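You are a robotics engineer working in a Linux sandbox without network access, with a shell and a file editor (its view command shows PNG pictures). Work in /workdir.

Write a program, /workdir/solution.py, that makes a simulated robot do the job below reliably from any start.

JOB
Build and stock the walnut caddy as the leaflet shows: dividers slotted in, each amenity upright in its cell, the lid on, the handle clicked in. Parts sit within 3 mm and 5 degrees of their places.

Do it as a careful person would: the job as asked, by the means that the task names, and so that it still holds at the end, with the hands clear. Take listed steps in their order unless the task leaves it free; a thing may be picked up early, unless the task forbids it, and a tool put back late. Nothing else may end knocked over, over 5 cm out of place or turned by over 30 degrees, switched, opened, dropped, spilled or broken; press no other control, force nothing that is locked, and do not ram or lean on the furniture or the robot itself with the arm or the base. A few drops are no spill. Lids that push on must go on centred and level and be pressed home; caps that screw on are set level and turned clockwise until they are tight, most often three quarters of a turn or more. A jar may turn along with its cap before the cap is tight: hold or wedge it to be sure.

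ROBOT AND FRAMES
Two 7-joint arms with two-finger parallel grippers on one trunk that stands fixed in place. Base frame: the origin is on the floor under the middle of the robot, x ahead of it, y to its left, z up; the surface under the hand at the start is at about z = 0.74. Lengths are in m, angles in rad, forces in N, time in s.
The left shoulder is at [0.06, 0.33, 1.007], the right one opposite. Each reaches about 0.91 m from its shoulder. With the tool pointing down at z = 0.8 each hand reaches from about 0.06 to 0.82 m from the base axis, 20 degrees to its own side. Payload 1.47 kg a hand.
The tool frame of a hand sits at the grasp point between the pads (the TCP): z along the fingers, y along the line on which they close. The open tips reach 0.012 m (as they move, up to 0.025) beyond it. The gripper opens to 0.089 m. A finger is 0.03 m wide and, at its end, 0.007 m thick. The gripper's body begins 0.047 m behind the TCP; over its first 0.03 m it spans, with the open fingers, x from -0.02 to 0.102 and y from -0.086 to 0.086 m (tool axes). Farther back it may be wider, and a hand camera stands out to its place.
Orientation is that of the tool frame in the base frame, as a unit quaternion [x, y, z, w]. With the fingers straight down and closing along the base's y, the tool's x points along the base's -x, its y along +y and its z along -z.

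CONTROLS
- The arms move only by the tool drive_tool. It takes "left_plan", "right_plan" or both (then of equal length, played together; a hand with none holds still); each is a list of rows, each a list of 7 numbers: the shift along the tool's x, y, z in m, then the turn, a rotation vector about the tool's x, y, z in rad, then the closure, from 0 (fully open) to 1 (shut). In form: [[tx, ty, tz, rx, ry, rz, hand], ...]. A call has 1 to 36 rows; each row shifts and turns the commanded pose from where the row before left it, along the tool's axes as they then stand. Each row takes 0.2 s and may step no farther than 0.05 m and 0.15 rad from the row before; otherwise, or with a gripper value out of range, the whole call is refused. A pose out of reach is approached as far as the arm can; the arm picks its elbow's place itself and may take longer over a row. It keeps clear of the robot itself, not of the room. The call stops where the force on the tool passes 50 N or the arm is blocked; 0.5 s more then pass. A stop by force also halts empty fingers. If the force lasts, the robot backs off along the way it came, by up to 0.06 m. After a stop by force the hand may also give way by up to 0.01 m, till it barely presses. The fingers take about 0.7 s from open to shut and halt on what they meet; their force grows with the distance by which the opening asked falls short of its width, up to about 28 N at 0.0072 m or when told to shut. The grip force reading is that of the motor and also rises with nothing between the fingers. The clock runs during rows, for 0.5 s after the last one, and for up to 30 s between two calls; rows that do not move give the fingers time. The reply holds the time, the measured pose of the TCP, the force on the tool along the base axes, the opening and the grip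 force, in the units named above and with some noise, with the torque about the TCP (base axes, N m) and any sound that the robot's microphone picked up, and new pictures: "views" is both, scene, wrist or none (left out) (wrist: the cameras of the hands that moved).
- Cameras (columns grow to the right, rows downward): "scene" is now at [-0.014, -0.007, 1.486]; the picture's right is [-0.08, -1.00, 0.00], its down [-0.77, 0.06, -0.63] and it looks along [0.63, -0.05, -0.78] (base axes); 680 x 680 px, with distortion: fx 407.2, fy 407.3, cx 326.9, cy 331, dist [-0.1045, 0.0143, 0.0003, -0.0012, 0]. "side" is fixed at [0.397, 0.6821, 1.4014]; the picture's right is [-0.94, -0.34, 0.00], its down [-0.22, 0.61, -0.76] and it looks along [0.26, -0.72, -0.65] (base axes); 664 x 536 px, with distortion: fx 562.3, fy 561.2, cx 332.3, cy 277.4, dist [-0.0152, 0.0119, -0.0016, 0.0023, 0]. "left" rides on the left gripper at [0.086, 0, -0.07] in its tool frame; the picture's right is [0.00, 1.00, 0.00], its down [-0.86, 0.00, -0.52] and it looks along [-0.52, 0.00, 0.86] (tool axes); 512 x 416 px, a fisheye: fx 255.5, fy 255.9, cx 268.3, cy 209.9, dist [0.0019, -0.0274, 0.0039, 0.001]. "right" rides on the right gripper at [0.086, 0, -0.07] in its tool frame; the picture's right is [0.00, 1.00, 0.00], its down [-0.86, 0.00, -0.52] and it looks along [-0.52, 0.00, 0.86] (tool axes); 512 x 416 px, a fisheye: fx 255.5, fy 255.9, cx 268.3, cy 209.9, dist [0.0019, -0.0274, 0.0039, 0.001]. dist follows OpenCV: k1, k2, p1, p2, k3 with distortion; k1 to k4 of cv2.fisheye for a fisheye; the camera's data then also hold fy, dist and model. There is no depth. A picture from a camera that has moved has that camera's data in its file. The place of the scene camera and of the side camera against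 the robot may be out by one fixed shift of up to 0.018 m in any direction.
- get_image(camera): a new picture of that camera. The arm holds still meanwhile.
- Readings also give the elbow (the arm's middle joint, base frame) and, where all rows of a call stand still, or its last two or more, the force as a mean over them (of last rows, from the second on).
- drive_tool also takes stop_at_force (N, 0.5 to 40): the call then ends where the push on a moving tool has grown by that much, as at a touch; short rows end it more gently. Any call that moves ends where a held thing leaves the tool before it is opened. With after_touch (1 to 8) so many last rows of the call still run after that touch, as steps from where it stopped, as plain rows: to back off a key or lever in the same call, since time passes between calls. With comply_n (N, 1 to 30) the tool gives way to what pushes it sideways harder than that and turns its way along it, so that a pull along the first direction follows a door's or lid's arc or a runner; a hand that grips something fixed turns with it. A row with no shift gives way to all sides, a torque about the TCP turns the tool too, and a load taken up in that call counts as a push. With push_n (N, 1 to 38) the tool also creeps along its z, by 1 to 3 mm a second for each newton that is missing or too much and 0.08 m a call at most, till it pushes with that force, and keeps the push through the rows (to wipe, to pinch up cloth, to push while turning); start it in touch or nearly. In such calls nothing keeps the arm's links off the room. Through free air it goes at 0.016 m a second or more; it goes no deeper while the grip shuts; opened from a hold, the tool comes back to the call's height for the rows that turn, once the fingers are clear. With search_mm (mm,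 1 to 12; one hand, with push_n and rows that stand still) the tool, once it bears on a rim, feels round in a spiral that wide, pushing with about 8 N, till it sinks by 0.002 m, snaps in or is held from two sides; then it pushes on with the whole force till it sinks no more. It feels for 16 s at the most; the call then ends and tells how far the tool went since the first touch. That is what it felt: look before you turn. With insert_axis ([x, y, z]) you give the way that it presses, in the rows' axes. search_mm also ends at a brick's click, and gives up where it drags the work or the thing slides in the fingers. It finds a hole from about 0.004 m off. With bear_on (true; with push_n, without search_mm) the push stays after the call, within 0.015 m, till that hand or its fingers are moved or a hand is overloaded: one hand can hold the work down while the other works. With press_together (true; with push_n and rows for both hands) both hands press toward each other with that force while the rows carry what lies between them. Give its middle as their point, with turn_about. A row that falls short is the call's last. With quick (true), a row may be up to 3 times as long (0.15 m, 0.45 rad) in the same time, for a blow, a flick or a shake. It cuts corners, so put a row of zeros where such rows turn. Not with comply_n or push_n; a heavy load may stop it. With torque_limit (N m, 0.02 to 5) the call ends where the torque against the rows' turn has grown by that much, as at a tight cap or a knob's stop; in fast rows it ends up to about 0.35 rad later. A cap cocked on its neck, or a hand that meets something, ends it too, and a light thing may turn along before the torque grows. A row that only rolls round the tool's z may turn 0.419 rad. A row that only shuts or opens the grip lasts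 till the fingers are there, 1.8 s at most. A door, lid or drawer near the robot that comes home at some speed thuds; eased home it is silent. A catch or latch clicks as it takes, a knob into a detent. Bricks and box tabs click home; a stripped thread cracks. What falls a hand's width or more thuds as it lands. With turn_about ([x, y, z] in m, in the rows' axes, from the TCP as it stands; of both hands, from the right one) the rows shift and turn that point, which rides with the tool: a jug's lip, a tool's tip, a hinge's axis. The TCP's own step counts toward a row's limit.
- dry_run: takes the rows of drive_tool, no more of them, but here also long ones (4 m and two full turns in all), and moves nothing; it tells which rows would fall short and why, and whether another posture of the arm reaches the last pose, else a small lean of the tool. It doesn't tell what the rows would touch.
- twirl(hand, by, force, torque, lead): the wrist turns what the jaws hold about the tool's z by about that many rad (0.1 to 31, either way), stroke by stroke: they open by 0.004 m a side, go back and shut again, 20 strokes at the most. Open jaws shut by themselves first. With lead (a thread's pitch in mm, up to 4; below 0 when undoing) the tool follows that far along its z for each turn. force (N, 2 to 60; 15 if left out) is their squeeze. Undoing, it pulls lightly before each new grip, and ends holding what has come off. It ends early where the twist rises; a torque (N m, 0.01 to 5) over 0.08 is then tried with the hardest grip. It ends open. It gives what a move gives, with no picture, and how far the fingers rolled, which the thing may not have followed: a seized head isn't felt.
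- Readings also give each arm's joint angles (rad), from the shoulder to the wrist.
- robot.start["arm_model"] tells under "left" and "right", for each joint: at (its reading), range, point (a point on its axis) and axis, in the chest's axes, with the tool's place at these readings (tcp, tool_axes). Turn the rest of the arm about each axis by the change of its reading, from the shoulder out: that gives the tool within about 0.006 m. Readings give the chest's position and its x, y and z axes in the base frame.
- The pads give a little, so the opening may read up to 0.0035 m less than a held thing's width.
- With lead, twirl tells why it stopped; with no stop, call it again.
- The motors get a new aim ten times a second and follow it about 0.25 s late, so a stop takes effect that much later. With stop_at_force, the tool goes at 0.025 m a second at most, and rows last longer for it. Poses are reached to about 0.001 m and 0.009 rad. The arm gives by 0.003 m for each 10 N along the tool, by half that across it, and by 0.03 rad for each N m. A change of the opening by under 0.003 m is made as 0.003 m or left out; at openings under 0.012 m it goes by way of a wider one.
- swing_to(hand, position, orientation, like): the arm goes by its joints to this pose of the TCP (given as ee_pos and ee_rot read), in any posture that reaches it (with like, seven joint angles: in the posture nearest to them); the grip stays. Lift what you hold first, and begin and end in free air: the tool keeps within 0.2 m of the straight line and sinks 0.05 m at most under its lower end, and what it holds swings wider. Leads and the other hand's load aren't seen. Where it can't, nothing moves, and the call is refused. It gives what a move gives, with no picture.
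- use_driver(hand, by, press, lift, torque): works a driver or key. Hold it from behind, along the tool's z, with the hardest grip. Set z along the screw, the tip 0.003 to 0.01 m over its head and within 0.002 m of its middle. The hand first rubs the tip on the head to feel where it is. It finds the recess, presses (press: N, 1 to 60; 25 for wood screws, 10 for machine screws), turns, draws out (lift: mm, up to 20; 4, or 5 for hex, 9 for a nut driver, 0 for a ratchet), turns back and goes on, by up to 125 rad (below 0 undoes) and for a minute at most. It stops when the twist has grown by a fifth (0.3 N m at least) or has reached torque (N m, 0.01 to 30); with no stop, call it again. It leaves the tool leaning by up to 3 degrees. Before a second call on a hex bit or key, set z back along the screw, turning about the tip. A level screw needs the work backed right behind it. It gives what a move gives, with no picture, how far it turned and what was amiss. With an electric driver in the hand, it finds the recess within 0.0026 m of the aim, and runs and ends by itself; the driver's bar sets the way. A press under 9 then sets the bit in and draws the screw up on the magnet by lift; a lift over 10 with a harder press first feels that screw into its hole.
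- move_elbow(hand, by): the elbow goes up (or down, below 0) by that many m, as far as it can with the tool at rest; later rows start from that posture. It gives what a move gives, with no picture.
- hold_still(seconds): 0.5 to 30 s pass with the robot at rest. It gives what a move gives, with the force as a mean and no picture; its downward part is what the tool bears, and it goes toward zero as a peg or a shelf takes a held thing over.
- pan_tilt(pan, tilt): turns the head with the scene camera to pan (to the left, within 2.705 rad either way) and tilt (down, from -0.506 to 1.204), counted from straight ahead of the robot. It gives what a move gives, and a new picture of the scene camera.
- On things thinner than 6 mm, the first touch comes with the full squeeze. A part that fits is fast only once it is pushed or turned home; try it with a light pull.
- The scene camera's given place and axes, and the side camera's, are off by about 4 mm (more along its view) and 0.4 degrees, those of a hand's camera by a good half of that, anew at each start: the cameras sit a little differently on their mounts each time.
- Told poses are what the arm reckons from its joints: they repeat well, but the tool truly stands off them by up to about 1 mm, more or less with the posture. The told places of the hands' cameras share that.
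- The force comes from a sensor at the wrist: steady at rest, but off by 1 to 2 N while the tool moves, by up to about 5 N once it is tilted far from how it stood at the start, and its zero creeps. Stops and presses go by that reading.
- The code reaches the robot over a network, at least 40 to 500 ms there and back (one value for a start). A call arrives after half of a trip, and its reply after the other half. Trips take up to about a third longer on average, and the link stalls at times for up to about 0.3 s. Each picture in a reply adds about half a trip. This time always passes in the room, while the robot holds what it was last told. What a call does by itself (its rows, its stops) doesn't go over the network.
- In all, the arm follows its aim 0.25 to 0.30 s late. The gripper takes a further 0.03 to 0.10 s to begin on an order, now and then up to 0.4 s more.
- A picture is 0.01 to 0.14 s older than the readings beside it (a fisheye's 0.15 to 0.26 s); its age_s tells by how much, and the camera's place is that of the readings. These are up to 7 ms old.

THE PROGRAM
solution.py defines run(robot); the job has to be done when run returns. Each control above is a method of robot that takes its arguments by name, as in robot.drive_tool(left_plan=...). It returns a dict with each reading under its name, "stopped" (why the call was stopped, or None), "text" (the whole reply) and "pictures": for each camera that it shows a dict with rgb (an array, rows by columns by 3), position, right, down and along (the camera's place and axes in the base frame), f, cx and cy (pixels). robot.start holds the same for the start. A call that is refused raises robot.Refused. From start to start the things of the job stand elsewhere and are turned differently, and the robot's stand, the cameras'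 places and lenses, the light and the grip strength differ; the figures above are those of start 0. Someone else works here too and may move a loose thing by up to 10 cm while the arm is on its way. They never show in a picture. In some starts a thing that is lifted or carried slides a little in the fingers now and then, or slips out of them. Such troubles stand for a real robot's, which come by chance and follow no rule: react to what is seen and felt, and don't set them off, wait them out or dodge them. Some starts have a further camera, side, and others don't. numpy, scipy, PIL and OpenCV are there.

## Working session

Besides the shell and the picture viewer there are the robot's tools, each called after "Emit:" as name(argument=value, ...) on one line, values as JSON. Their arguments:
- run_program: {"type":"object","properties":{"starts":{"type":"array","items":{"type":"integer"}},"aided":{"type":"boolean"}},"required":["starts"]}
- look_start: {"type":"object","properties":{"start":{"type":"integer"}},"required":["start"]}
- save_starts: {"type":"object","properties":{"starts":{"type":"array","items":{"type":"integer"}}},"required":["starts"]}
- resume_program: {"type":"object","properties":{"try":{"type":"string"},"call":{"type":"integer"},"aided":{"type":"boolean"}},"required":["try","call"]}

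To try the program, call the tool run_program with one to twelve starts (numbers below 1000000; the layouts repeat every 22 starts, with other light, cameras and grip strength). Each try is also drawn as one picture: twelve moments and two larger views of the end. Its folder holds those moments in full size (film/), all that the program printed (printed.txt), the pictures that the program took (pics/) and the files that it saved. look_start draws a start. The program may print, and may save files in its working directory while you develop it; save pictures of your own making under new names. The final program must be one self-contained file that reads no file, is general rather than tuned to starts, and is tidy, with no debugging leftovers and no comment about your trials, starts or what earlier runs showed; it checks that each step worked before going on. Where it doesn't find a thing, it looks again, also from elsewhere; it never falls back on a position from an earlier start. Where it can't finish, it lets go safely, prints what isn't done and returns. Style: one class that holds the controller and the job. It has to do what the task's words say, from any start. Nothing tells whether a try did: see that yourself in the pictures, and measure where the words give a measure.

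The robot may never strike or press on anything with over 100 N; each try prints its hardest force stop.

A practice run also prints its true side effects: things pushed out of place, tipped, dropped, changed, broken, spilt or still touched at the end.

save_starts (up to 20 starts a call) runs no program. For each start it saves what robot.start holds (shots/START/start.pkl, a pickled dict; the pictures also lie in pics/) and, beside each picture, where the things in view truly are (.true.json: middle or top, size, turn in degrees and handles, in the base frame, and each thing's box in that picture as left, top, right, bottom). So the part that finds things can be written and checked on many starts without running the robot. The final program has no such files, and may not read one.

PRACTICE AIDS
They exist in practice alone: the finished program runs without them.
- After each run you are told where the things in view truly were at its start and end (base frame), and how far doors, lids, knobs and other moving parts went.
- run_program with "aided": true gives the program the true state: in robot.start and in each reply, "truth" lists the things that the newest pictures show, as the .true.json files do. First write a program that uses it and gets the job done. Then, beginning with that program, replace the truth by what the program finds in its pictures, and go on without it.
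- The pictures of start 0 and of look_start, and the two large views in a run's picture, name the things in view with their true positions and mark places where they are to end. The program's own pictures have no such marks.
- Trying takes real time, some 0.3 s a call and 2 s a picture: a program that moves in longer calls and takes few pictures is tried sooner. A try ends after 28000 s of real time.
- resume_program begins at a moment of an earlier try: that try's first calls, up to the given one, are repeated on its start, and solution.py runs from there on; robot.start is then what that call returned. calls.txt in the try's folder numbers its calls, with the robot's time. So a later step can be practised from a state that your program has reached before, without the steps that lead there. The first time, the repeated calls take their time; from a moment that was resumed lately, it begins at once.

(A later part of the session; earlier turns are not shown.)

```bash
cd /workdir && cat src/30_vision.py src/50_class.py
```

```text
# ---------------------------------------------------------------- pictures

COARSE = 3
TONE_GRID = (np.sinh(np.linspace(-3, 3, 71)) / 9, np.sinh(np.linspace(-3.4, 2.6, 71)) / 9,
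             np.linspace(-2.2, 0.8, 21))


@lru_cache(maxsize=None)
def pixel_rays(lens, height, width):
    """Rays of every third pixel in the camera's axes, and which of them the lens shows."""
    fx, fy, cx, cy, *bend = lens
    pixels = lattice(np.arange(1.0, height + 1, COARSE), np.arange(1.0, width + 1, COARSE))
    flat = (pixels[:, ::-1] - [cx, cy]) / [fx, fy]
    angles = np.linspace(0, 1.4, 200)
    radius = np.linalg.norm(flat, axis=1)
    angle = np.interp(radius, angles * np.polyval([*bend[::-1], 1], angles ** 2), angles)
    rays = np.column_stack([unit(flat) * np.sin(angle)[:, None], np.cos(angle)])
    shown = (radius < 1.03) & (pixels > 4).all(1) & (pixels < [height - 5, width - 5]).all(1)
    return rays, shown, (-(-height // COARSE), -(-width // COARSE))


def make_view(hand, picture, tool_pose, gap):
    axes = np.column_stack([picture["right"], picture["down"], picture["along"]])
    told = pose(picture["position"], Rotation.from_matrix(axes).as_matrix())
    lens = (picture["f"], picture["fy"], picture["cx"], picture["cy"], *picture["dist"])
    image = cv2.GaussianBlur(np.asarray(picture["rgb"], np.float32), (0, 0), 0.6)
    return Record(hand=hand, image=image, lens=lens, told=told, frame=told, tool=tool_pose, gap=gap)


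def project(view, points):
    fx, fy, cx, cy, *bend = view.lens
    local = (points - view.frame[:3, 3]) @ view.frame[:3, :3]
    radius = np.hypot(local[..., 0], local[..., 1]) + 1e-9
    angle = np.arctan2(radius, local[..., 2]).clip(max=1.6)
    scale = angle * np.polyval([*bend[::-1], 1], angle ** 2) / radius
    return local[..., :2] * scale[..., None] * [fx, fy] + [cx, cy]


def lookup(image, pixels, scale=1):
    cells = (pixels + 0.5) / scale
    return image[cells[..., 1].clip(0, image.shape[0] - 1).astype(int),
                 cells[..., 0].clip(0, image.shape[1] - 1).astype(int)]


def sample(image, pixels):
    pixels = pixels.astype(np.float32)
    return cv2.remap(image, pixels[..., 0], pixels[..., 1], cv2.INTER_LINEAR,
                     borderMode=cv2.BORDER_REPLICATE)


def colour_numbers(solids):
    return np.array([list(COLOURS).index(solid.colour) for solid in solids] + [0])


def screen(view, solids):
    """Notes in the view how far its rays run till they meet the gripper or these solids, and what colour."""
    rays, shown, shape = pixel_rays(view.lens, *view.image.shape[:2])
    eye, rays = view.frame[:3, 3], rays @ view.frame[:3, :3].T
    parts = gripper(round(view.gap / MM)).solids
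    own = cast(eye, rays, placed(parts[:1] + parts[5:], view.tool), 1.2 * MM)[0]
    depth, which = cast(eye, rays, solids)
    depth = np.where(shown, np.minimum(own, depth + 4 * MM), 0)
    view.depth = ndimage.minimum_filter(depth.reshape(shape), 3)
    view.behind = colour_numbers(solids)[which].reshape(shape)


def unblocked(view, points, pixels):
    return np.linalg.norm(points - view.frame[:3, 3], axis=-1) < lookup(view.depth, pixels, COARSE)


def tones(image):
    """Red and blue against green, and brightness, all as logarithms."""
    logs = np.log(image + 4)
    return np.stack([logs[..., 0] - logs[..., 1], logs[..., 2] - logs[..., 1], logs.mean(-1)], -1)


def table_tone(views, height):
    """The table's colour in this camera: the commonest tint where the table should show."""
    points = lattice(np.arange(0.22, 0.8, 0.01), spread(0.6, 0.01), [height])
    found = []
    for view in views:
        screen(view, [])
        pixels = project(view, points)
        found.append(lookup(cv2.blur(view.image, (5, 5)), pixels)[unblocked(view, points, pixels)])
    found = np.vstack(found)
    tints = tones(found)[:, :2]
    alike = np.linalg.norm(tints[::len(tints) // 200 + 1, None] - tints, axis=2) < 0.025
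    return np.median(found[alike[alike.sum(1).argmax()]], axis=0)


def balanced(view, table):
    image = cv2.GaussianBlur(view.image, (0, 0), 0.7) * np.float32(120 / table)
    return tones(image) - np.float32([0, 0, np.log(124)])


@lru_cache(maxsize=None)
def palette():
    """How often each colour shows as each cell of a grid of tones; the last row stands for anything else."""
    cells = 100 * lattice(*TONE_GRID)
    density = np.zeros((len(COLOURS), len(cells)))
    for row, clusters in zip(density, COLOURS.values()):
        for share, *middle, a, b, c, ab, ac, bc in clusters:
            scatter = np.array([[1, ab, ac], [ab, 1, bc], [ac, bc, 1]]) * np.outer([a, b, c], [a, b, c])
            scatter += np.diag([1.0, 1.0, 100.0])
            square = ((cells - middle) @ np.linalg.inv(scatter) * (cells - middle)).sum(1)
            row += share * (1 + square / 5) ** -4 / np.sqrt(np.linalg.det(scatter))
    return np.float32(np.vstack([density, 0.15 * density.sum(0) + 1e-7]))


def likeness(view, colours, pixels):
    """How likely pixels are to show these colours rather than what is known to be there, or another."""
    cells = lookup(view.cells, pixels)
    own = palette()[colours, cells]
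    return own / (0.85 * own + 2 * palette()[lookup(view.behind, pixels, COARSE), cells] + palette()[-1, cells])


def classify(view, table):
    tone = balanced(view, table)
    view.cells = np.ravel_multi_index(
        [np.searchsorted((axis[1:] + axis[:-1]) / 2, tone[..., k]) for k, axis in enumerate(TONE_GRID)],
        [len(axis) for axis in TONE_GRID])


# ---------------------------------------------------------------- finding shapes by colour

def silhouette(shape, frame, eye, count):
    """Points on the side of a shape that faces an eye and points just beside it, with their solids."""
    local = apply(invert(frame), eye)
    ahead = unit(shape.middle - local)
    across = unit(np.cross(ahead, X if abs(ahead[0]) < 0.8 else Y))
    basis = np.array([across, np.cross(ahead, across)])
    rays = shape.cloud - local
    span = np.linalg.norm(shape.middle - local)
    flat = rays @ basis.T * (span / np.maximum(rays @ ahead, 0.3 * span))[:, None]
    low, high = flat.min(0) - 8 * MM, flat.max(0) + 8 * MM
    step = max(1.5 * MM, (high - low).max() / 90)
    grid = [np.arange(a, b, step) for a, b in zip(low, high)]
    rays = unit(lattice(*grid) @ basis + span * ahead)
    depth, which = cast(local, rays, shape.solids)
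    empty = (which < 0).reshape(len(grid[0]), -1)
    apart, nearest = ndimage.distance_transform_edt(empty, return_indices=True)
    nearest, apart = np.ravel_multi_index(nearest, empty.shape).ravel(), apart.ravel() * step
    points = apply(frame, local + rays * depth[nearest, None].clip(max=9))
    groups = []
    for group in (apart == 0, (apart > 1.4 * MM) & (apart < 4.6 * MM + step)):
        group = np.random.default_rng(0).permutation(np.flatnonzero(group))[:count]
        groups.append((points[group], which[nearest[group]]))
    return groups


def agreement(views, thing, frame, offsets, count=120):
    """How well the colours in the views agree with a thing at this pose plus each offset."""
    colours = colour_numbers(thing.shape.solids)
    total, weight = np.zeros(len(offsets)), np.full(len(offsets), 0.25)
    centres = apply(frame, thing.shape.middle) + offsets
    for view in views:
        if (lookup(view.depth, project(view, centres), COARSE) == 0).all():
            continue
        means, shares = [], []
        for points, which in silhouette(thing.shape, frame, view.frame[:3, 3], count):
            points = points + offsets[:, None]
            pixels = project(view, points)
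            seen = unblocked(view, points, pixels)
            means.append((likeness(view, colours[which], pixels) * seen).sum(1) / (seen.sum(1) + 2))
            shares.append(seen.sum(1) / max(1, len(which)))
        total += shares[0] * (means[0] - 0.8 * means[1])
        weight += shares[0]
    return total / weight


def likely_spots(views, thing, centre, reach=(0.33, 0.6), count=5):
    """Where a level slice round a centre has the thing's colours: (x, y, yaw), the likeliest first."""
    step, half = 3 * MM, thing.shape.half
    xs, ys = centre[0] + spread(reach[0], step), centre[1] + spread(reach[1], step)
    points = lattice(xs, ys, centre[2:])
    colours = dict.fromkeys(colour_numbers(thing.shape.solids)[:-1])
    total, weight = 0, 0.5
    for view in views:
        pixels = project(view, points)
        seen = unblocked(view, points, pixels)
        value = sum(share * likeness(view, colour, pixels) for share, colour in zip((1, 0.6), colours))
        total, weight = total + seen * value, weight + seen
    layer = np.float32(total / weight).reshape(len(xs), len(ys))
    yaws = [0.0] if half.max() < 0.05 else spread(np.pi / 2, 3 * DEG)[1:]
    axis = spread(np.hypot(half[0], half[1]) + 0.015, step)
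    scores = []
    for yaw in yaws:
        over = np.abs(lattice(axis, axis) @ turn(Z * yaw)[:2, :2]) - half[:2]
        over = over.max(1) if len(yaws) > 1 else np.linalg.norm(over + half[:2], axis=1) - half[0]
        inside, beside = over < 0, (over > 4 * MM) & (over < 0.014)
        kernel = inside / inside.sum() - 0.8 * beside / beside.sum()
        scores.append(cv2.filter2D(layer, -1, np.float32(kernel).reshape(len(axis), -1)))
    best = np.max(scores, 0)
    rows, columns = np.nonzero((best == ndimage.maximum_filter(best, 11)) & (best > 0.05))
    order = np.argsort(-best[rows, columns])[:count]
    return [(xs[i], ys[j], yaws[np.argmax([s[i, j] for s in scores])])
            for i, j in zip(rows[order], columns[order])]


def best_views(views, point, count=4):
    """The nearest views in which nothing hides a point."""
    points = point + lattice(*[spread(0.015, 0.015)] * 2, [0.01])
    merits = [unblocked(view, points, project(view, points)).mean() ** 2
              / np.linalg.norm(point - view.frame[:3, 3]) for view in views]
    return [views[k] for k in np.argsort(merits)[::-1][:count]]


def climb(views, thing, frame, step, angle, shifts=(X, Y), turns=(Z,)):
    """Shifts and turns a thing, along and about these axes, to where the colours agree best."""
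    for _ in range(12):
        offsets = lattice(*[spread(2 * step, step)] * len(shifts)) @ shifts
        centre = apply(frame, thing.shape.middle)
        trials = [frame] + [turned(frame, axis * a, centre) for axis in turns for a in (-angle, angle)]
        scores = np.array([agreement(views, thing, trial, offsets, 150) for trial in trials])
        trial, offset = np.unravel_index(scores.argmax(), scores.shape)
        frame = shifted(trials[trial], offsets[offset])
        if scores.max() < scores[0].max() + 0.01:
            step, angle = step / 2, angle / 2
        if step < 0.6 * MM:
            break
    return frame, scores.max()


# ---------------------------------------------------------------- fitting shapes to edges

def outline(shape, frame, eye):
    """The edges and side lines of a shape that an eye sees: points and directions."""
    local = apply(invert(frame), eye)
    edges = [shape.edges]
    for solid in shape.solids:
        if solid.round and solid.half[2] > 3.6 * MM:
            radius, half = solid.half[0] / MM, solid.half[2] / MM - 1
            seen = apply(invert(solid.frame), local) / MM
            opening = np.arccos(min(1.0, radius / np.hypot(seen[0], seen[1])))
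            for angle in heading(seen) + np.array([-opening, opening]):
                x, y = radius * np.cos(angle), radius * np.sin(angle)
                side = line((x, y, -half), (x, y, half))
                edges.append(np.hstack([apply(solid.frame, side[:, :3]), side[:, 3:] @ solid.frame[:3, :3].T]))
    edges = np.vstack(edges)
    rays = edges[:, :3] - local
    edges = edges[cast(local, unit(rays), shape.solids, -1.1 * MM)[0] > np.linalg.norm(rays, axis=1)]
    return apply(frame, edges[:, :3]), edges[:, 3:] @ frame[:3, :3].T


def edge_offsets(view, pixels, normals, reach):
    """Offset along each normal to the likeliest edge within reach, and whether there is one."""
    steps = np.arange(-reach - 1.5, reach + 1.6, 0.5)
    tangents = normals[:, ::-1] * [1, -1]
    track = pixels[:, None] + steps[:, None] * normals[:, None]
    profile = sum(sample(view.image, track + k * tangents[:, None]) for k in (-1.2, 0, 1.2)) / 3
    slope = np.linalg.norm(profile[:, 2:] - profile[:, :-2], axis=2)
    peak = (slope[:, 1:-1] >= slope[:, :-2]) & (slope[:, 1:-1] > slope[:, 2:]) & (slope[:, 1:-1] > 3)
    merit = peak * np.sqrt(slope[:, 1:-1]) * np.exp(-0.5 * (steps[2:-2] / reach) ** 2)
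    best, rows = merit.argmax(1), np.arange(len(pixels))
    before, at, after = (slope[rows, best + k] for k in range(3))
    offsets = steps[best + 2] + 0.25 * (before - after) / np.minimum(before - 2 * at + after, -1e-6)
    return offsets, merit.max(1) > 0


def edge_evidence(view, shape, frame, reach):
    """Outline points, how their pixels move across the edge with them, and how far they should."""
    points, directions = outline(shape, frame, view.frame[:3, 3])
    pixels = project(view, points)
    keep = unblocked(view, points, pixels)
    points, directions, pixels = points[keep], directions[keep], pixels[keep]
    if not len(points):
        return points, points, np.zeros(0), np.zeros(0, bool)
    rates = (project(view, points[:, None] + 1e-5 * np.eye(3)) - pixels[:, None]) / 1e-5
    normals = unit(np.einsum("ni,nij->nj", directions, rates))[:, ::-1] * [1, -1]
    return (points, np.einsum("nij,nj->ni", rates, normals), *edge_offsets(view, pixels, normals, reach))


def fit_edges(views, shape, frame, slack, axes=np.eye(3), reaches=(4, 3, 2, 1.5), mount=None):
    """Moves a shape onto the edges in the views.

    slack holds how far it may shift along and turn about the axes. With mount, the camera's error
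    on its hand is fitted too. Gives the pose, the share of the outline that lies on edges, and
    that error.
    """
    mount_slack = [4 * MM] * 3 + [0.008] * 3 if mount is not None else [1e-7] * 6
    wobble = [0.3 * MM if len(views) > 1 else 1e-7] * (3 * len(views))
    prior = np.diag(np.array([*slack, *mount_slack, *wobble]) ** -2.0)
    state, start, centre = np.zeros(len(prior)), frame, apply(frame, shape.middle)
    if mount is not None:
        state[6:12] = mount
    for reach in reaches:
        rows, wanted, count = [], [], 0
        for k, view in enumerate(views):
            own = slice(12 + 3 * k, 15 + 3 * k)
            points, rates, offsets, found = edge_evidence(view, shape, shifted(frame, state[own]), reach)
            row = np.zeros((len(points), len(state)))
            row[:, :3], row[:, 3:6] = rates @ axes, np.cross(points - centre, rates) @ axes
            row[:, 6:9] = -rates @ view.frame[:3, :3]
            row[:, 9:12] = -np.cross(points - view.frame[:3, 3], rates) @ view.frame[:3, :3]
            row[:, own] = rates
            rows.append(row[found])
            wanted.append(offsets[found])
            count += len(points)
        rows, wanted, step = np.vstack(rows), np.concatenate(wanted), 0 * state
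        for _ in range(8):
            weights = 1 / (1 + ((rows @ step - wanted) / max(0.35, 0.2 * reach)) ** 2)
            step = np.linalg.solve(rows.T @ (rows * weights[:, None]) + prior,
                                   rows.T @ (weights * wanted) - prior @ state)
        state = state + step
        frame = shifted(turned(start, axes @ state[3:6], centre), axes @ state[:3])
        if mount is not None:
            for view in views:
                view.frame = view.told @ pose(state[6:9], turn(state[9:12]))
    support = (np.abs(rows @ step - wanted) < 0.8).sum() / (count + 20)
    return frame, support, state[6:12]


def merit(views, thing, frame, support):
    """How well the pictures bear out a pose: about 1.2 when they do, under 0.6 when they don't."""
    return agreement(views, thing, frame, np.zeros((1, 3)), 400)[0] + 0.6 * support


def is_round_upright(shape, frame):
    return shape.symmetry > 4 and abs(frame[2, 2]) > 0.99


def settle(views, thing, frame):
    """Fits a thing to the edges that stays at its height and tilt. Gives its pose and merit."""
    lean, rise = 0.003 if abs(frame[2, 2]) > 0.99 else 0.02, MM if len(views) > 1 else 0.05 * MM
    slack = [4 * MM, 4 * MM, rise, lean, lean, 1e-5 if is_round_upright(thing.shape, frame) else 0.1]
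    frame, support, _ = fit_edges(views, thing.shape, frame, slack)
    return frame, merit(views, thing, frame, support)


def refine(views, thing, frame):
    """Like settle, for a thing that may be some way off."""
    turns = [] if is_round_upright(thing.shape, frame) else [Z]
    angle = 1.5 * DEG if thing.shape.symmetry == 2 else 8 * DEG
    return settle(views, thing, climb(views, thing, frame, 2 * MM, angle, turns=turns)[0])


def refine_freely(views, thing, frame):
    """Fits a thing that may lean on something. It has to fit clearly better to count as much."""
    angle = 5 * DEG if thing.shape.symmetry == 2 else 14 * DEG
    frame, _ = climb(views, thing, frame, 3 * MM, angle, np.eye(3), np.eye(3))
    frame, support, _ = fit_edges(views, thing.shape, frame, [3 * MM] * 3 + [0.1] * 3)
    return frame, merit(views, thing, frame, support) - 0.08


def other_hand(hand):
    return HANDS[hand == "left"]


class CaddyBuilder:
    """The controller of both arms and the job."""

    def __init__(self, robot):
        self.robot = robot
        self.reading = dict(robot.start)
        axes = Rotation.from_matrix(np.array(robot.start["chest axes"]).T).as_matrix()
        chest = pose(robot.start["chest position"], axes)
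        self.arms = {hand: make_arm(robot.start["arm_model"][hand], chest) for hand in HANDS}
        self.aim = {hand: self.tool_pose(hand) for hand in HANDS}
        self.asked_gap = dict.fromkeys(HANDS, OPEN)
        self.mount = {hand: np.zeros(6) for hand in HANDS}
        self.table_colour = {}
        self.parked = set()
        self.snaps = 0
        self.station = None
        self.tops = [box((570, 0, TABLE_HEIGHT / MM - 50), (400, 900, 50))]
        self.fixtures = []

        self.tray = self.make_thing("tray", tray_shape())
        self.dividers = [self.make_thing("long divider", divider_shape(209), (x * PITCH, 0, FLOOR), 90)
                         for x in (-0.5, 0.5)]
        self.dividers += [self.make_thing("short divider", divider_shape(157), (0, y * PITCH, FLOOR))
                          for y in (-1, 0, 1)]
        shapes = [bottle_shape] * 4 + [carton_shape] * 4 + [pot_shape] * 3 + [jar_shape]
        self.amenities = []
        for (row, column), shape in zip(product(range(3), range(4)), shapes):
            name, colour = ROWS[row][column]
            cell = ((1 - row) * PITCH, (1.5 - column) * PITCH, FLOOR)
            self.amenities.append(self.make_thing(name, shape(colour), cell))
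        self.jar = self.amenities[-1]
        self.lid = self.make_thing("lid", lid_shape(), self.jar.place[:3, 3] + Z * LID_SEAT)
        self.handle = self.make_thing("handle", handle_shape(), (0, 0, HANDLE_SEAT), 90)
        self.things = [self.tray, *self.dividers, self.handle, *self.amenities, self.lid]
        self.steps = [*self.dividers, *self.amenities[:8], self.jar, *self.amenities[8:11], self.lid, self.handle]

    @staticmethod
    def make_thing(name, shape, position=(0, 0, 0), yaw=0):
        """place: where it belongs on the tray; pose: where it was last; sure: that it is still there."""
        return Record(name=name, shape=shape, place=pose(position, turn(Z * yaw * DEG)), pose=None, sure=False,
                      hand=None, grip=None, width=None, done=False, tries=0)

    def lose(self, thing):
        """Gives up a thing's pose. It stays an obstacle, set down where it was, until it is found."""
        if thing.hand:
            thing.pose = at_height(thing.pose, min(thing.pose[2, 3], self.station[2, 3] + RIM))
        thing.sure, thing.hand, thing.done = False, None, False

    def solids(self, hand, without=None, doubtful=True):
        """Everything known that is in this hand's way, but for one thing and what it holds."""
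        other = other_hand(hand)
        found = self.tops + self.fixtures
        for thing in self.things:
            if thing is not without and thing.pose is not None and thing.hand != hand and (thing.sure or doubtful):
                found += placed(thing.shape.solids, thing.pose)
        if self.load(other):
            links = forward(self.arms[other], self.joints(other))[1][0] / MM
            found += placed(gripper(round(self.gap(other) / MM)).solids, self.tool_pose(other))
            found += [rod(links[3], links[5], 90), rod(links[5], links[6], 90)]
        return found

    # ------------------------------------------------------------ moving

    def tool_pose(self, hand):
        rotation = Rotation.from_quat(self.reading[hand + "_ee_rot"]).as_matrix()
        return pose(self.reading[hand + "_ee_pos"], rotation)

    def joints(self, hand):
        return np.array([self.reading[hand + "_joint angles"]])

    def gap(self, hand):
        return self.reading[hand + "_finger_gap"]

    def force(self, hand):
        return np.array(self.reading[hand + "_ft_force"])

    def torque(self, hand):
        return np.array(self.reading[hand + "_ft_torque"])

    def load(self, hand):
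        return next((thing for thing in self.things if thing.hand == hand), None)

    def holds(self, hand, width):
        return abs(self.gap(hand) - width) < 4 * MM and self.gap(hand) > self.asked_gap[hand] + 1.5 * MM

    def play(self, hand, rows, **options):
        """Runs rows of a shift and a turn each. Tells whether they ran to their end."""
        closure = float(np.clip(1 - self.asked_gap[hand] / OPEN, 0, 1))
        rows = [[*map(float, row), closure] for row in rows]
        self.parked.discard(hand)
        load = self.load(hand)
        for first in range(0, len(rows), 36):
            reply = self.robot.drive_tool(**{hand + "_plan": rows[first:first + 36]}, **options)
            self.reading.update(reply)
            self.snaps += "snap" in reply["text"]
            if load:
                load.pose = self.tool_pose(hand) @ load.grip
                if "left the tool" in (reply["stopped"] or "") or not self.holds(hand, load.width):
                    self.lose(load)
            if reply["stopped"] or "out of reach" in reply["text"] or (load and not load.hand):
                self.aim[hand] = self.tool_pose(hand)
                return False
        return True

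    def drive(self, hand, path, step=0.04, angle=0.13, **options):
        """Takes the tool along straight ways through these poses and lets it come to rest."""
        poses = [self.aim[hand], *along([self.aim[hand], *path], step, angle)]
        moves = [invert(a) @ b for a, b in zip(poses, poses[1:])]
        rows = [[*move[:3, 3], *Rotation.from_matrix(move[:3, :3]).as_rotvec()] for move in moves]
        self.aim[hand] = path[-1]
        return self.play(hand, rows + [[0] * 6] * 2, **options)

    def feel_to(self, hand, goal, force, step=5 * MM):
        """Moves straight to a pose, ending at a touch. Tells whether it met nothing."""
        return self.drive(hand, [goal], step=step, angle=0.03, stop_at_force=force)

    def set_gap(self, hand, gap):
        if abs(gap - self.asked_gap[hand]) > 0.5 * MM:
            self.asked_gap[hand] = gap
            self.play(hand, [[0] * 6] * 3)

    def swing(self, hand, goal, posture):
        try:
            self.reading.update(self.robot.swing_to(
                hand=hand, position=goal[:3, 3].tolist(), like=posture.tolist(),
                orientation=Rotation.from_matrix(goal[:3, :3]).as_quat().tolist()))
        except self.robot.Refused:
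            return False
        self.parked.discard(hand)
        arrived = not self.reading["stopped"] and np.linalg.norm((self.tool_pose(hand) - goal)[:3, 3]) < 3 * MM
        self.aim[hand] = goal if arrived else self.tool_pose(hand)
        return arrived

    # ------------------------------------------------------------ planning ways

    @staticmethod
    def room(poses, gap, solids, load=None):
        """Least clearance of the gripper, and of points that ride with it, over some poses."""
        parts = gripper(round(gap / MM))
        cloud, room = parts.cloud, parts.room
        if load is not None:
            cloud, room = np.vstack([cloud, load]), np.concatenate([room, np.zeros(len(load))])
        return clearance(np.vstack([apply(p, cloud) for p in poses]), solids, np.tile(room, len(poses)))

    def route(self, start, goal, gap, solids, load=None):
        """The lowest way from one tool pose to another that passes clear of everything."""
        for height in np.arange(min(start[2, 3], goal[2, 3]), PERCH_HEIGHT + 0.05, 0.012):
            ends = [at_height(end, max(height, end[2, 3])) for end in (start, goal)]
            if all(self.room([end], gap, solids, load) > 0.012 for end in ends) and \
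                    self.room(along(ends, 0.02, 0.15), gap, solids, load) > 0.012:
                return [start, *ends, goal]
        return None

    def entry(self, hand, path, gap):
        """A way from a perch to the start of a path, and postures there that can follow both."""
        arm = self.arms[hand]
        if max(overreach(arm, p) for p in path) > 0:
            return None
        top = perch(arm, path[0])
        joints = postures(arm, top)
        if not len(joints) or ease(arm, joints, [top, *path]).max() < 0:
            return None
        way = self.route(top, path[0], gap, self.solids(hand))
        if way is None:
            return None
        spare = ease(arm, joints, way + path[1:])
        order = np.argsort(0.04 * np.abs(joints - self.joints(hand)).sum(1) - spare)
        return Record(way=way, postures=joints[order[spare[order] > 0]]) if spare.max() > 0 else None

    def rise(self, hand):
        """Takes the hand up to a perch."""
        for _ in range(3):
            here = self.aim[hand]
            top = perch(self.arms[hand], here)
            if here[2, 3] > PERCH_HEIGHT - 0.035 and here[0, 3] < 0.63:
                return
            way = self.route(here, top, self.gap(hand), self.solids(hand)) or [at_height(here, PERCH_HEIGHT), top]
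            self.drive(hand, way)

    def swing_is_clear(self, hand, posture):
        arm, joints = self.arms[hand], np.linspace(self.joints(hand)[0], posture, 25)
        links = link_room(arm, joints)
        return (links.min() >= min(0, links[0] - 0.05)
                and self.room(forward(arm, joints)[0], self.gap(hand), self.solids(hand)) > 0.025)

    def enter(self, hand, path, gap):
        """Brings the empty hand to the start of a path, in a posture that can follow all of it."""
        arm = self.arms[hand]
        if not self.load(other_hand(hand)):
            self.park(other_hand(hand))
        way = self.route(self.aim[hand], path[0], max(gap, self.gap(hand)), self.solids(hand))
        if way is None or ease(arm, self.joints(hand), way + path[1:])[0] < 0.15:
            entry = self.entry(hand, path, gap)
            if entry is None:
                return False
            self.rise(hand)
            way = entry.way
            if not any(self.swing_is_clear(hand, p) and self.swing(hand, way[0], p) for p in entry.postures):
                return False
        self.asked_gap[hand] = gap
        return self.drive(hand, way[1:])

    def park(self, hand):
        if hand not in self.parked:
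            arm = self.arms[hand]
            goal = overhead(arm, 0.40, 0.42 * side_of(arm))
            self.rise(hand)
            joints = postures(arm, goal)
            merit = ease(arm, joints, [goal, goal]) - 0.04 * np.abs(joints - self.joints(hand)).sum(1)
            for posture in joints[np.argsort(-merit)]:
                if self.swing_is_clear(hand, posture) and self.swing(hand, goal, posture):
                    break
            self.parked.add(hand)
```

```bash
cd /workdir && cat src/55_look.py src/60_plan.py
```

```text
    # ------------------------------------------------------------ looking

    def look(self, hand):
        reply = self.robot.get_image(camera=hand)
        self.reading.update(reply)
        view = make_view(hand, reply["pictures"][hand], self.tool_pose(hand), self.gap(hand))
        view.frame = view.told @ pose(self.mount[hand][:3], turn(self.mount[hand][3:]))
        if hand in self.table_colour:
            classify(view, self.table_colour[hand])
        return view

    def look_from(self, hand, poses, enough=99):
        """Pictures from those of the poses that the hand can get to."""
        views = []
        for goal in poses:
            if len(views) < enough and overreach(self.arms[hand], goal) < -0.015 \
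                    and self.room([goal], OPEN, self.solids(hand)) > 0.025 and self.enter(hand, [goal], OPEN):
                views.append(self.look(hand))
        return views

    def look_at(self, hand, point, yaws, lean=0.25):
        """One picture of a point, taken along the first of these bearings that the hand can."""
        poses = [aimed(point, yaw, lean + extra, distance) for distance in (0.2, 0.26, 0.33)
                 for extra in (0, 0.3) for yaw in yaws]
        return self.look_from(hand, poses, 1)

    def survey(self, hand):
        """Pictures of this hand's half of the table from high up."""
        arm = self.arms[hand]
        spots = ((0.40, 0.42), (0.66, 0.36), (0.62, 0.12), (0.38, 0.08))
        views = self.look_from(hand, [overhead(arm, x, y * side_of(arm)) for x, y in spots])
        if hand not in self.table_colour:
            self.table_colour[hand] = table_tone(views, TABLE_HEIGHT)
            for view in views:
                classify(view, self.table_colour[hand])
        return views

    def screen_for(self, thing, views):
        for view in views:
            screen(view, self.solids(view.hand, thing, False)[len(self.tops):])

    def find_tray(self, views):
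        self.screen_for(self.tray, views)
        for x, y, yaw in likely_spots(views, self.tray, [0.58, 0, TABLE_HEIGHT + 0.035])[:2]:
            frame = pose((x, y, TABLE_HEIGHT + MAT), turn(Z * yaw))
            frame, score = climb(views, self.tray, frame, 4 * MM, 2 * DEG)
            if score > 0.3:
                self.tray.pose, self.tray.sure = frame, True
                return
        raise RuntimeError("the tray is not to be seen")

    def calibrate(self, hand, views):
        """Looks at the tray from all round to learn how the camera sits on this hand."""
        arm, centre = self.arms[hand], self.tray.pose[:3, 3]
        side, poses = side_of(arm), []
        outward = azimuth(arm, centre)
        for yaw, lean, height in ((0.5, 0.45, 0.18), (0.5, 0, 0.17), (1.6, 0, 0.14), (2.2, -0.3, 0.19),
                                  (3.0, 0, 0.17), (3.7, 0, 0.14), (4.7, 0, 0.17)):
            goal = tool(centre + Z * height, outward + side * yaw, lean)
            goal = shifted(goal, -goal[:3, 2] * [0.1, 0.1, 0] - goal[:3, 0] * [0.02, 0.02, 0])
            while overreach(arm, goal) > -0.025:
                goal = shifted(goal, turn(Z * outward) @ X * -0.01)
            poses.append(goal)
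        views = views + self.look_from(hand, poses)
        self.screen_for(self.tray, views)
        slack = [0.01, 0.01, 2 * MM, 1e-5, 1e-5, 0.05]
        frame, support, self.mount[hand] = fit_edges(
            views, self.tray.shape, self.tray.pose, slack, reaches=(9, 7, 6, 5, 4, 3, 2, 1.5, 1.5),
            mount=self.mount[hand])
        if support < 0.6:
            raise RuntimeError(f"the {hand} camera does not agree with the tray's outline")
        self.tray.pose = frame
        return views

    def furnish(self):
        self.station = self.tray.pose
        self.tops, self.fixtures = (placed(solids, self.station) for solids in workbench())

    def get_bearings(self):
        self.park("left")
        views = {hand: self.survey(hand) for hand in ("right", "left")}
        self.find_tray(views["left"] + views["right"])
        self.furnish()
        for hand in HANDS:
            views[hand] = self.calibrate(hand, views[hand])
        self.furnish()
        return views["left"] + views["right"]

    # ------------------------------------------------------------ finding things

    def levels(self, x, y):
        """Heights of what a loose thing may rest on near here."""
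        base, spot = self.station[2, 3], np.array([[x, y, self.station[2, 3] - MAT / 2]])
        local = apply(invert(self.tops[1].frame), spot)[0]
        beyond = (np.abs(local) - self.tops[1].half)[:2].max()
        found = [base] * bool(beyond < 0.03) + [base - MAT] * bool(beyond > -0.03)
        if (np.abs(apply(invert(self.tray.pose), spot)[0]) < self.tray.shape.half)[:2].all():
            found = [base + FLOOR, base + RIM]
        return found

    def trials(self, thing, views):
        """Rough poses of a thing anywhere on the table or the tray, the likeliest first."""
        shape, base = thing.shape, self.station[:3, 3]
        slices = [(base + [0.03, 0, {"handle": 0.136, "lid": 0.002}.get(shape.kind, 0.016)], (0.33, 0.6), 5),
                  (self.tray.pose[:3, 3] + Z * (RIM + 6 * MM), (0.1, 0.12), 2)]
        reach, found = 0.01 if shape.symmetry == 2 else 0.02, []
        for centre, *extent in slices:
            for x, y, yaw in likely_spots(views, thing, centre, *extent):
                near = best_views(views, np.array([x, y, centre[2]]))
                offsets = lattice(x + spread(reach, reach / 3), y + spread(reach, reach / 3), self.levels(x, y))
                middle = offsets.mean(0)
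                for frame in resting_poses(shape, yaw):
                    scores = agreement(near, thing, shifted(frame, middle), offsets - middle, 60)
                    found.append((scores.max(), shifted(frame, offsets[scores.argmax()])))
        found.sort(key=lambda trial: -trial[0])
        return [frame for score, frame in found[:5] if score > 0.7 * found[0][0] > 0]

    def find(self, thing, views, guess=None):
        """Searches for a thing in these views. Gives its likeliest pose and that pose's merit."""
        self.screen_for(thing, views)
        shape, others = thing.shape, self.solids(views[0].hand, thing, False)
        trials = self.trials(thing, views) + ([] if guess is None else [guess])
        trials = [(best_views(views, apply(frame, shape.middle)), thing, frame) for frame in trials]
        fits = [refine(*trial) for trial in trials]
        if max([score for _, score in fits], default=0) < 1.15:
            fits += [refine_freely(*trial) for trial in trials[:2]]
        fits = [fit for fit in fits if clearance(apply(fit[0], shape.cloud), others) > -5 * MM
                and clearance(apply(fit[0], [shape.middle]), others) > 2 * MM]
        frame, score = max(fits, key=lambda fit: fit[1], default=(guess, 0))
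        log("   find", thing.name, len(views), desc(frame), round(score, 2))
        return frame, score

    def close_views(self, point):
        """Pictures of a place on the table from two sides."""
        hand = HANDS[bool(point[1] < 0)]
        point = np.array([*point[:2], TABLE_HEIGHT + 0.035])
        outward, side = azimuth(self.arms[hand], point), side_of(self.arms[hand])
        return [view for yaws in ([0.4, 0.7], [1.5, 1.2, 0.9])
                for view in self.look_at(hand, point, outward + side * np.array(yaws))]

    def locate(self, thing):
        """Looks for a thing from near where it may be, and over the whole table in between."""
        guess = thing.pose
        for enough in (FOUND, FOUND, LIKELY):
            views = [] if guess is None else self.close_views(apply(guess, thing.shape.middle))
            if views:
                frame, score = self.find(thing, views, guess)
                if score > (CONFIRMED if misfit(thing.shape, frame, self.goal(thing))[0] < 6 * MM else enough):
                    thing.pose, thing.sure = frame, True
                    return
            guess, _ = self.find(thing, views + self.survey("left") + self.survey("right"), guess)

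    def take_stock(self, views):
        """Finds every loose thing, the strongly coloured ones first."""
        for thing in sorted(self.things[1:], key=lambda t: t.shape.solids[0].colour in PALE):
            thing.pose, score = self.find(thing, views)
            thing.sure = score > FOUND
            if thing.sure and thing.shape.symmetry == 2:
                self.fixtures += placed(holder(thing.shape), thing.pose)
        for group in (self.dividers[:2], self.dividers[2:]):
            found = [thing for thing in group if thing.sure]
            poses = sorted((thing.pose for thing in found), key=lambda f: np.linalg.norm((f - self.station)[:3, 3]))
            for thing, frame in zip(found, poses):
                thing.pose = frame

    def track(self, thing, views):
        """Corrects a thing's pose by these views. Tells whether it is about where it was."""
        self.screen_for(thing, views)
        near, far = settle(views, thing, thing.pose), refine(views, thing, thing.pose)
        frame, score = far if far[1] > near[1] + 0.05 else near
        log("   track", thing.name, desc(frame), round(score, 2), "moved", ((frame - thing.pose)[:3, 3] / MM).round(1))
        if score > CONFIRMED:
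            thing.pose = frame
        else:
            self.lose(thing)
        return thing.sure

    def review(self, view):
        """Gives up the loose things that this picture should show and doesn't. Tells whether all are there."""
        missing = False
        for thing in self.steps:
            if thing.sure and not thing.done and not thing.hand and thing.shape.symmetry > 2 \
                    and np.linalg.norm((thing.pose - view.frame)[:3, 3]) < 0.35:
                self.screen_for(thing, [view])
                points = silhouette(thing.shape, thing.pose, view.frame[:3, 3], 120)[0][0]
                offsets = lattice(*[spread(4 * MM, 4 * MM)] * 2, [0])
                if unblocked(view, points, project(view, points)).mean() > 0.7 \
                        and agreement([view], thing, thing.pose, offsets).max() < 0.1:
                    log("   missing", thing.name, agreement([view], thing, thing.pose, offsets).max())
                    self.lose(thing)
                    missing = True
        return not missing

    def sight_tray(self, view):
        """The tray's pose as one picture shows it, or None."""
        self.screen_for(self.tray, [view])
        slack = [3 * MM, 3 * MM, 0.5 * MM, 1e-5, 1e-5, 0.02]
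        frame, support, _ = fit_edges([view], self.tray.shape, self.tray.pose, slack)
        log("   tray", view.hand, desc(frame), round(support, 2))
        return frame if support > 0.5 else None

    def aligned(self, views):
        """Shifts each view's camera so that the tray is seen where it is taken to be."""
        for view in views:
            seen = self.sight_tray(view)
            if seen is not None:
                view.frame = self.tray.pose @ invert(seen) @ view.frame
        return views

    def move_tray(self, frame):
        change = frame @ invert(self.tray.pose)
        for thing in self.things:
            if thing.done and not thing.hand:
                thing.pose = change @ thing.pose
        self.tray.pose = frame

    def follow_tray(self, view):
        """Takes the tray, with all that is in it, to be where this picture shows it."""
        frame = self.sight_tray(view)
        self.tray.sure = frame is not None
        if self.tray.sure:
            self.move_tray(frame)
        return self.tray.sure

    def locate_tray(self):
        """Searches round about for a tray that isn't where it was."""
        views = self.survey("left") + self.survey("right")
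        for view in views:
            screen(view, [])
        start = at_height(self.tray.pose, self.station[2, 3])
        offsets = lattice(*[spread(0.105, 0.007)] * 2, [0])
        trials = [turned(start, Z * a * DEG, start[:3, 3]) for a in spread(30, 6)]
        scores = np.array([agreement(views, self.tray, trial, offsets) for trial in trials])
        trial, offset = np.unravel_index(scores.argmax(), scores.shape)
        self.move_tray(climb(views, self.tray, shifted(trials[trial], offsets[offset]), 3 * MM, 2 * DEG)[0])
        self.screen_for(self.tray, views)
        slack = [0.01, 0.01, MM, 1e-5, 1e-5, 0.05]
        frame, support, _ = fit_edges(views, self.tray.shape, self.tray.pose, slack, reaches=(7, 5, 4, 3, 2, 1.5))
        log("   locate tray", desc(frame), support)
        if support < 0.4:
            raise RuntimeError("the tray is not to be seen")
        self.move_tray(frame)
        self.tray.sure = True

    # ------------------------------------------------------------ planning transfers

    def options(self, thing, sources, targets):
        """Every hand, hold and pair of poses by which a thing might go, each with a first cost."""
        found = []
        for hand, hold in product(HANDS, thing.shape.holds):
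            ends = [[end for end in (make_end(self.arms[hand], hold, *pair) for pair in pairs) if end]
                    for pairs in (sources, targets)]
            for source, target in product(*ends):
                cost = hold.cost + source.cost + target.cost + 0.15 * abs(source.winding - target.winding)
                if abs(source.winding - target.winding) < 2.9:
                    found.append(Record(thing=thing, hand=hand, hold=hold, source=source, target=target,
                                        cost=cost, direct=False))
        return found

    def plan(self, thing, goals):
        """The easiest transfer of a thing to one of these poses, or None."""
        shape, solids = thing.shape, self.solids("left", without=thing)
        margin = np.interp(thing.tries, [4, 8], [0.8, -1.5]) * MM
        sources = [(frame, 0.0) for frame in alike(shape, thing.pose)]
        if shape.kind == "divider":
            sources += [(frame @ pose(rotation=turn(X * a * DEG)), 1.0) for frame, _ in sources for a in (-4, 4)]
        targets = [(frame, 0.0) for goal in goals for frame in alike(shape, goal)]
        queue = [(option.cost, k, False, option) for k, option in enumerate(self.options(thing, sources, targets))]
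        heapq.heapify(queue)
        tries = 0
        while queue and tries < 25:
            cost, k, measured, option = heapq.heappop(queue)
            ends = (option.source, option.target)
            if measured:
                tries += 1
                if self.complete(thing, option, solids):
                    return option
            elif all(self.room_at(end, option.hold.width + SNUG, solids) > margin for end in ends):
                cost += sum(2 * np.exp(-end.room / (2.5 * MM)) for end in ends)
                heapq.heappush(queue, (cost, k, True, option))
        return None

    def room_at(self, end, gap, solids):
        """Clearance of the gripper on its way down to a hold."""
        if end.room is None:
            end.room = self.room([shifted(end.tool, Z * h) for h in (0, 0.02, 0.045)], gap, solids)
        return end.room

    def complete(self, thing, option, solids):
        """Adds the whole path and the opening to an option. Tells whether the arm can follow it."""
        arm, width = self.arms[option.hand], option.hold.width
        start, end = option.source.tool, option.target.tool
        way = self.route(start, end, width, solids, apply(invert(option.hold.tool), thing.shape.cloud))
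        if way is None:
            return False
        descent = [shifted(start, Z * h) for h in (0, 0.02, 0.045)]
        option.gap = next((width + extra for extra in (0.022, 0.014)
                           if self.room(descent, width + extra, solids) > 5 * MM), width + SNUG)
        option.path = [hover(arm, start), *way, hover(arm, end)]
        return self.entry(option.hand, option.path, option.gap) is not None

    def free_spots(self, thing):
        """Clear places on the table in front of the mat, those that suit both arms first."""
        height = self.station[2, 3] - MAT
        solids = self.solids("left", without=thing)[1:]
        spots = [np.array([x, y, height]) for x, y in lattice(np.arange(0.32, 0.44, 0.03), spread(0.3, 0.05))]
        rooms = [clearance(np.array([spot + Z * 0.01]), solids, enough=0.1) for spot in spots]
        costs = [abs(spot[1]) + abs(spot[0] - 0.38) - 6 * room for spot, room in zip(spots, rooms)]
        return [spots[k] for k in np.argsort(costs) if rooms[k] > 0.05]

    def plan_detour(self, thing):
        """A transfer to a clear place from where the thing is easier to take: upright if it can be."""
        spots = self.free_spots(thing)[:3]
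        upright = [[pose(spot, turn(Z * a * DEG)) for a in (0, 30, 60)[:3 if thing.shape.kind == "carton" else 1]]
                   for spot in spots]
        lying = [[shifted(frame, spot) for frame in lying_poses(thing.shape, np.arange(90, 271, 30))]
                 for spot in spots]
        return next(filter(None, (self.plan(thing, goals) for goals in upright + lying)), None)
```

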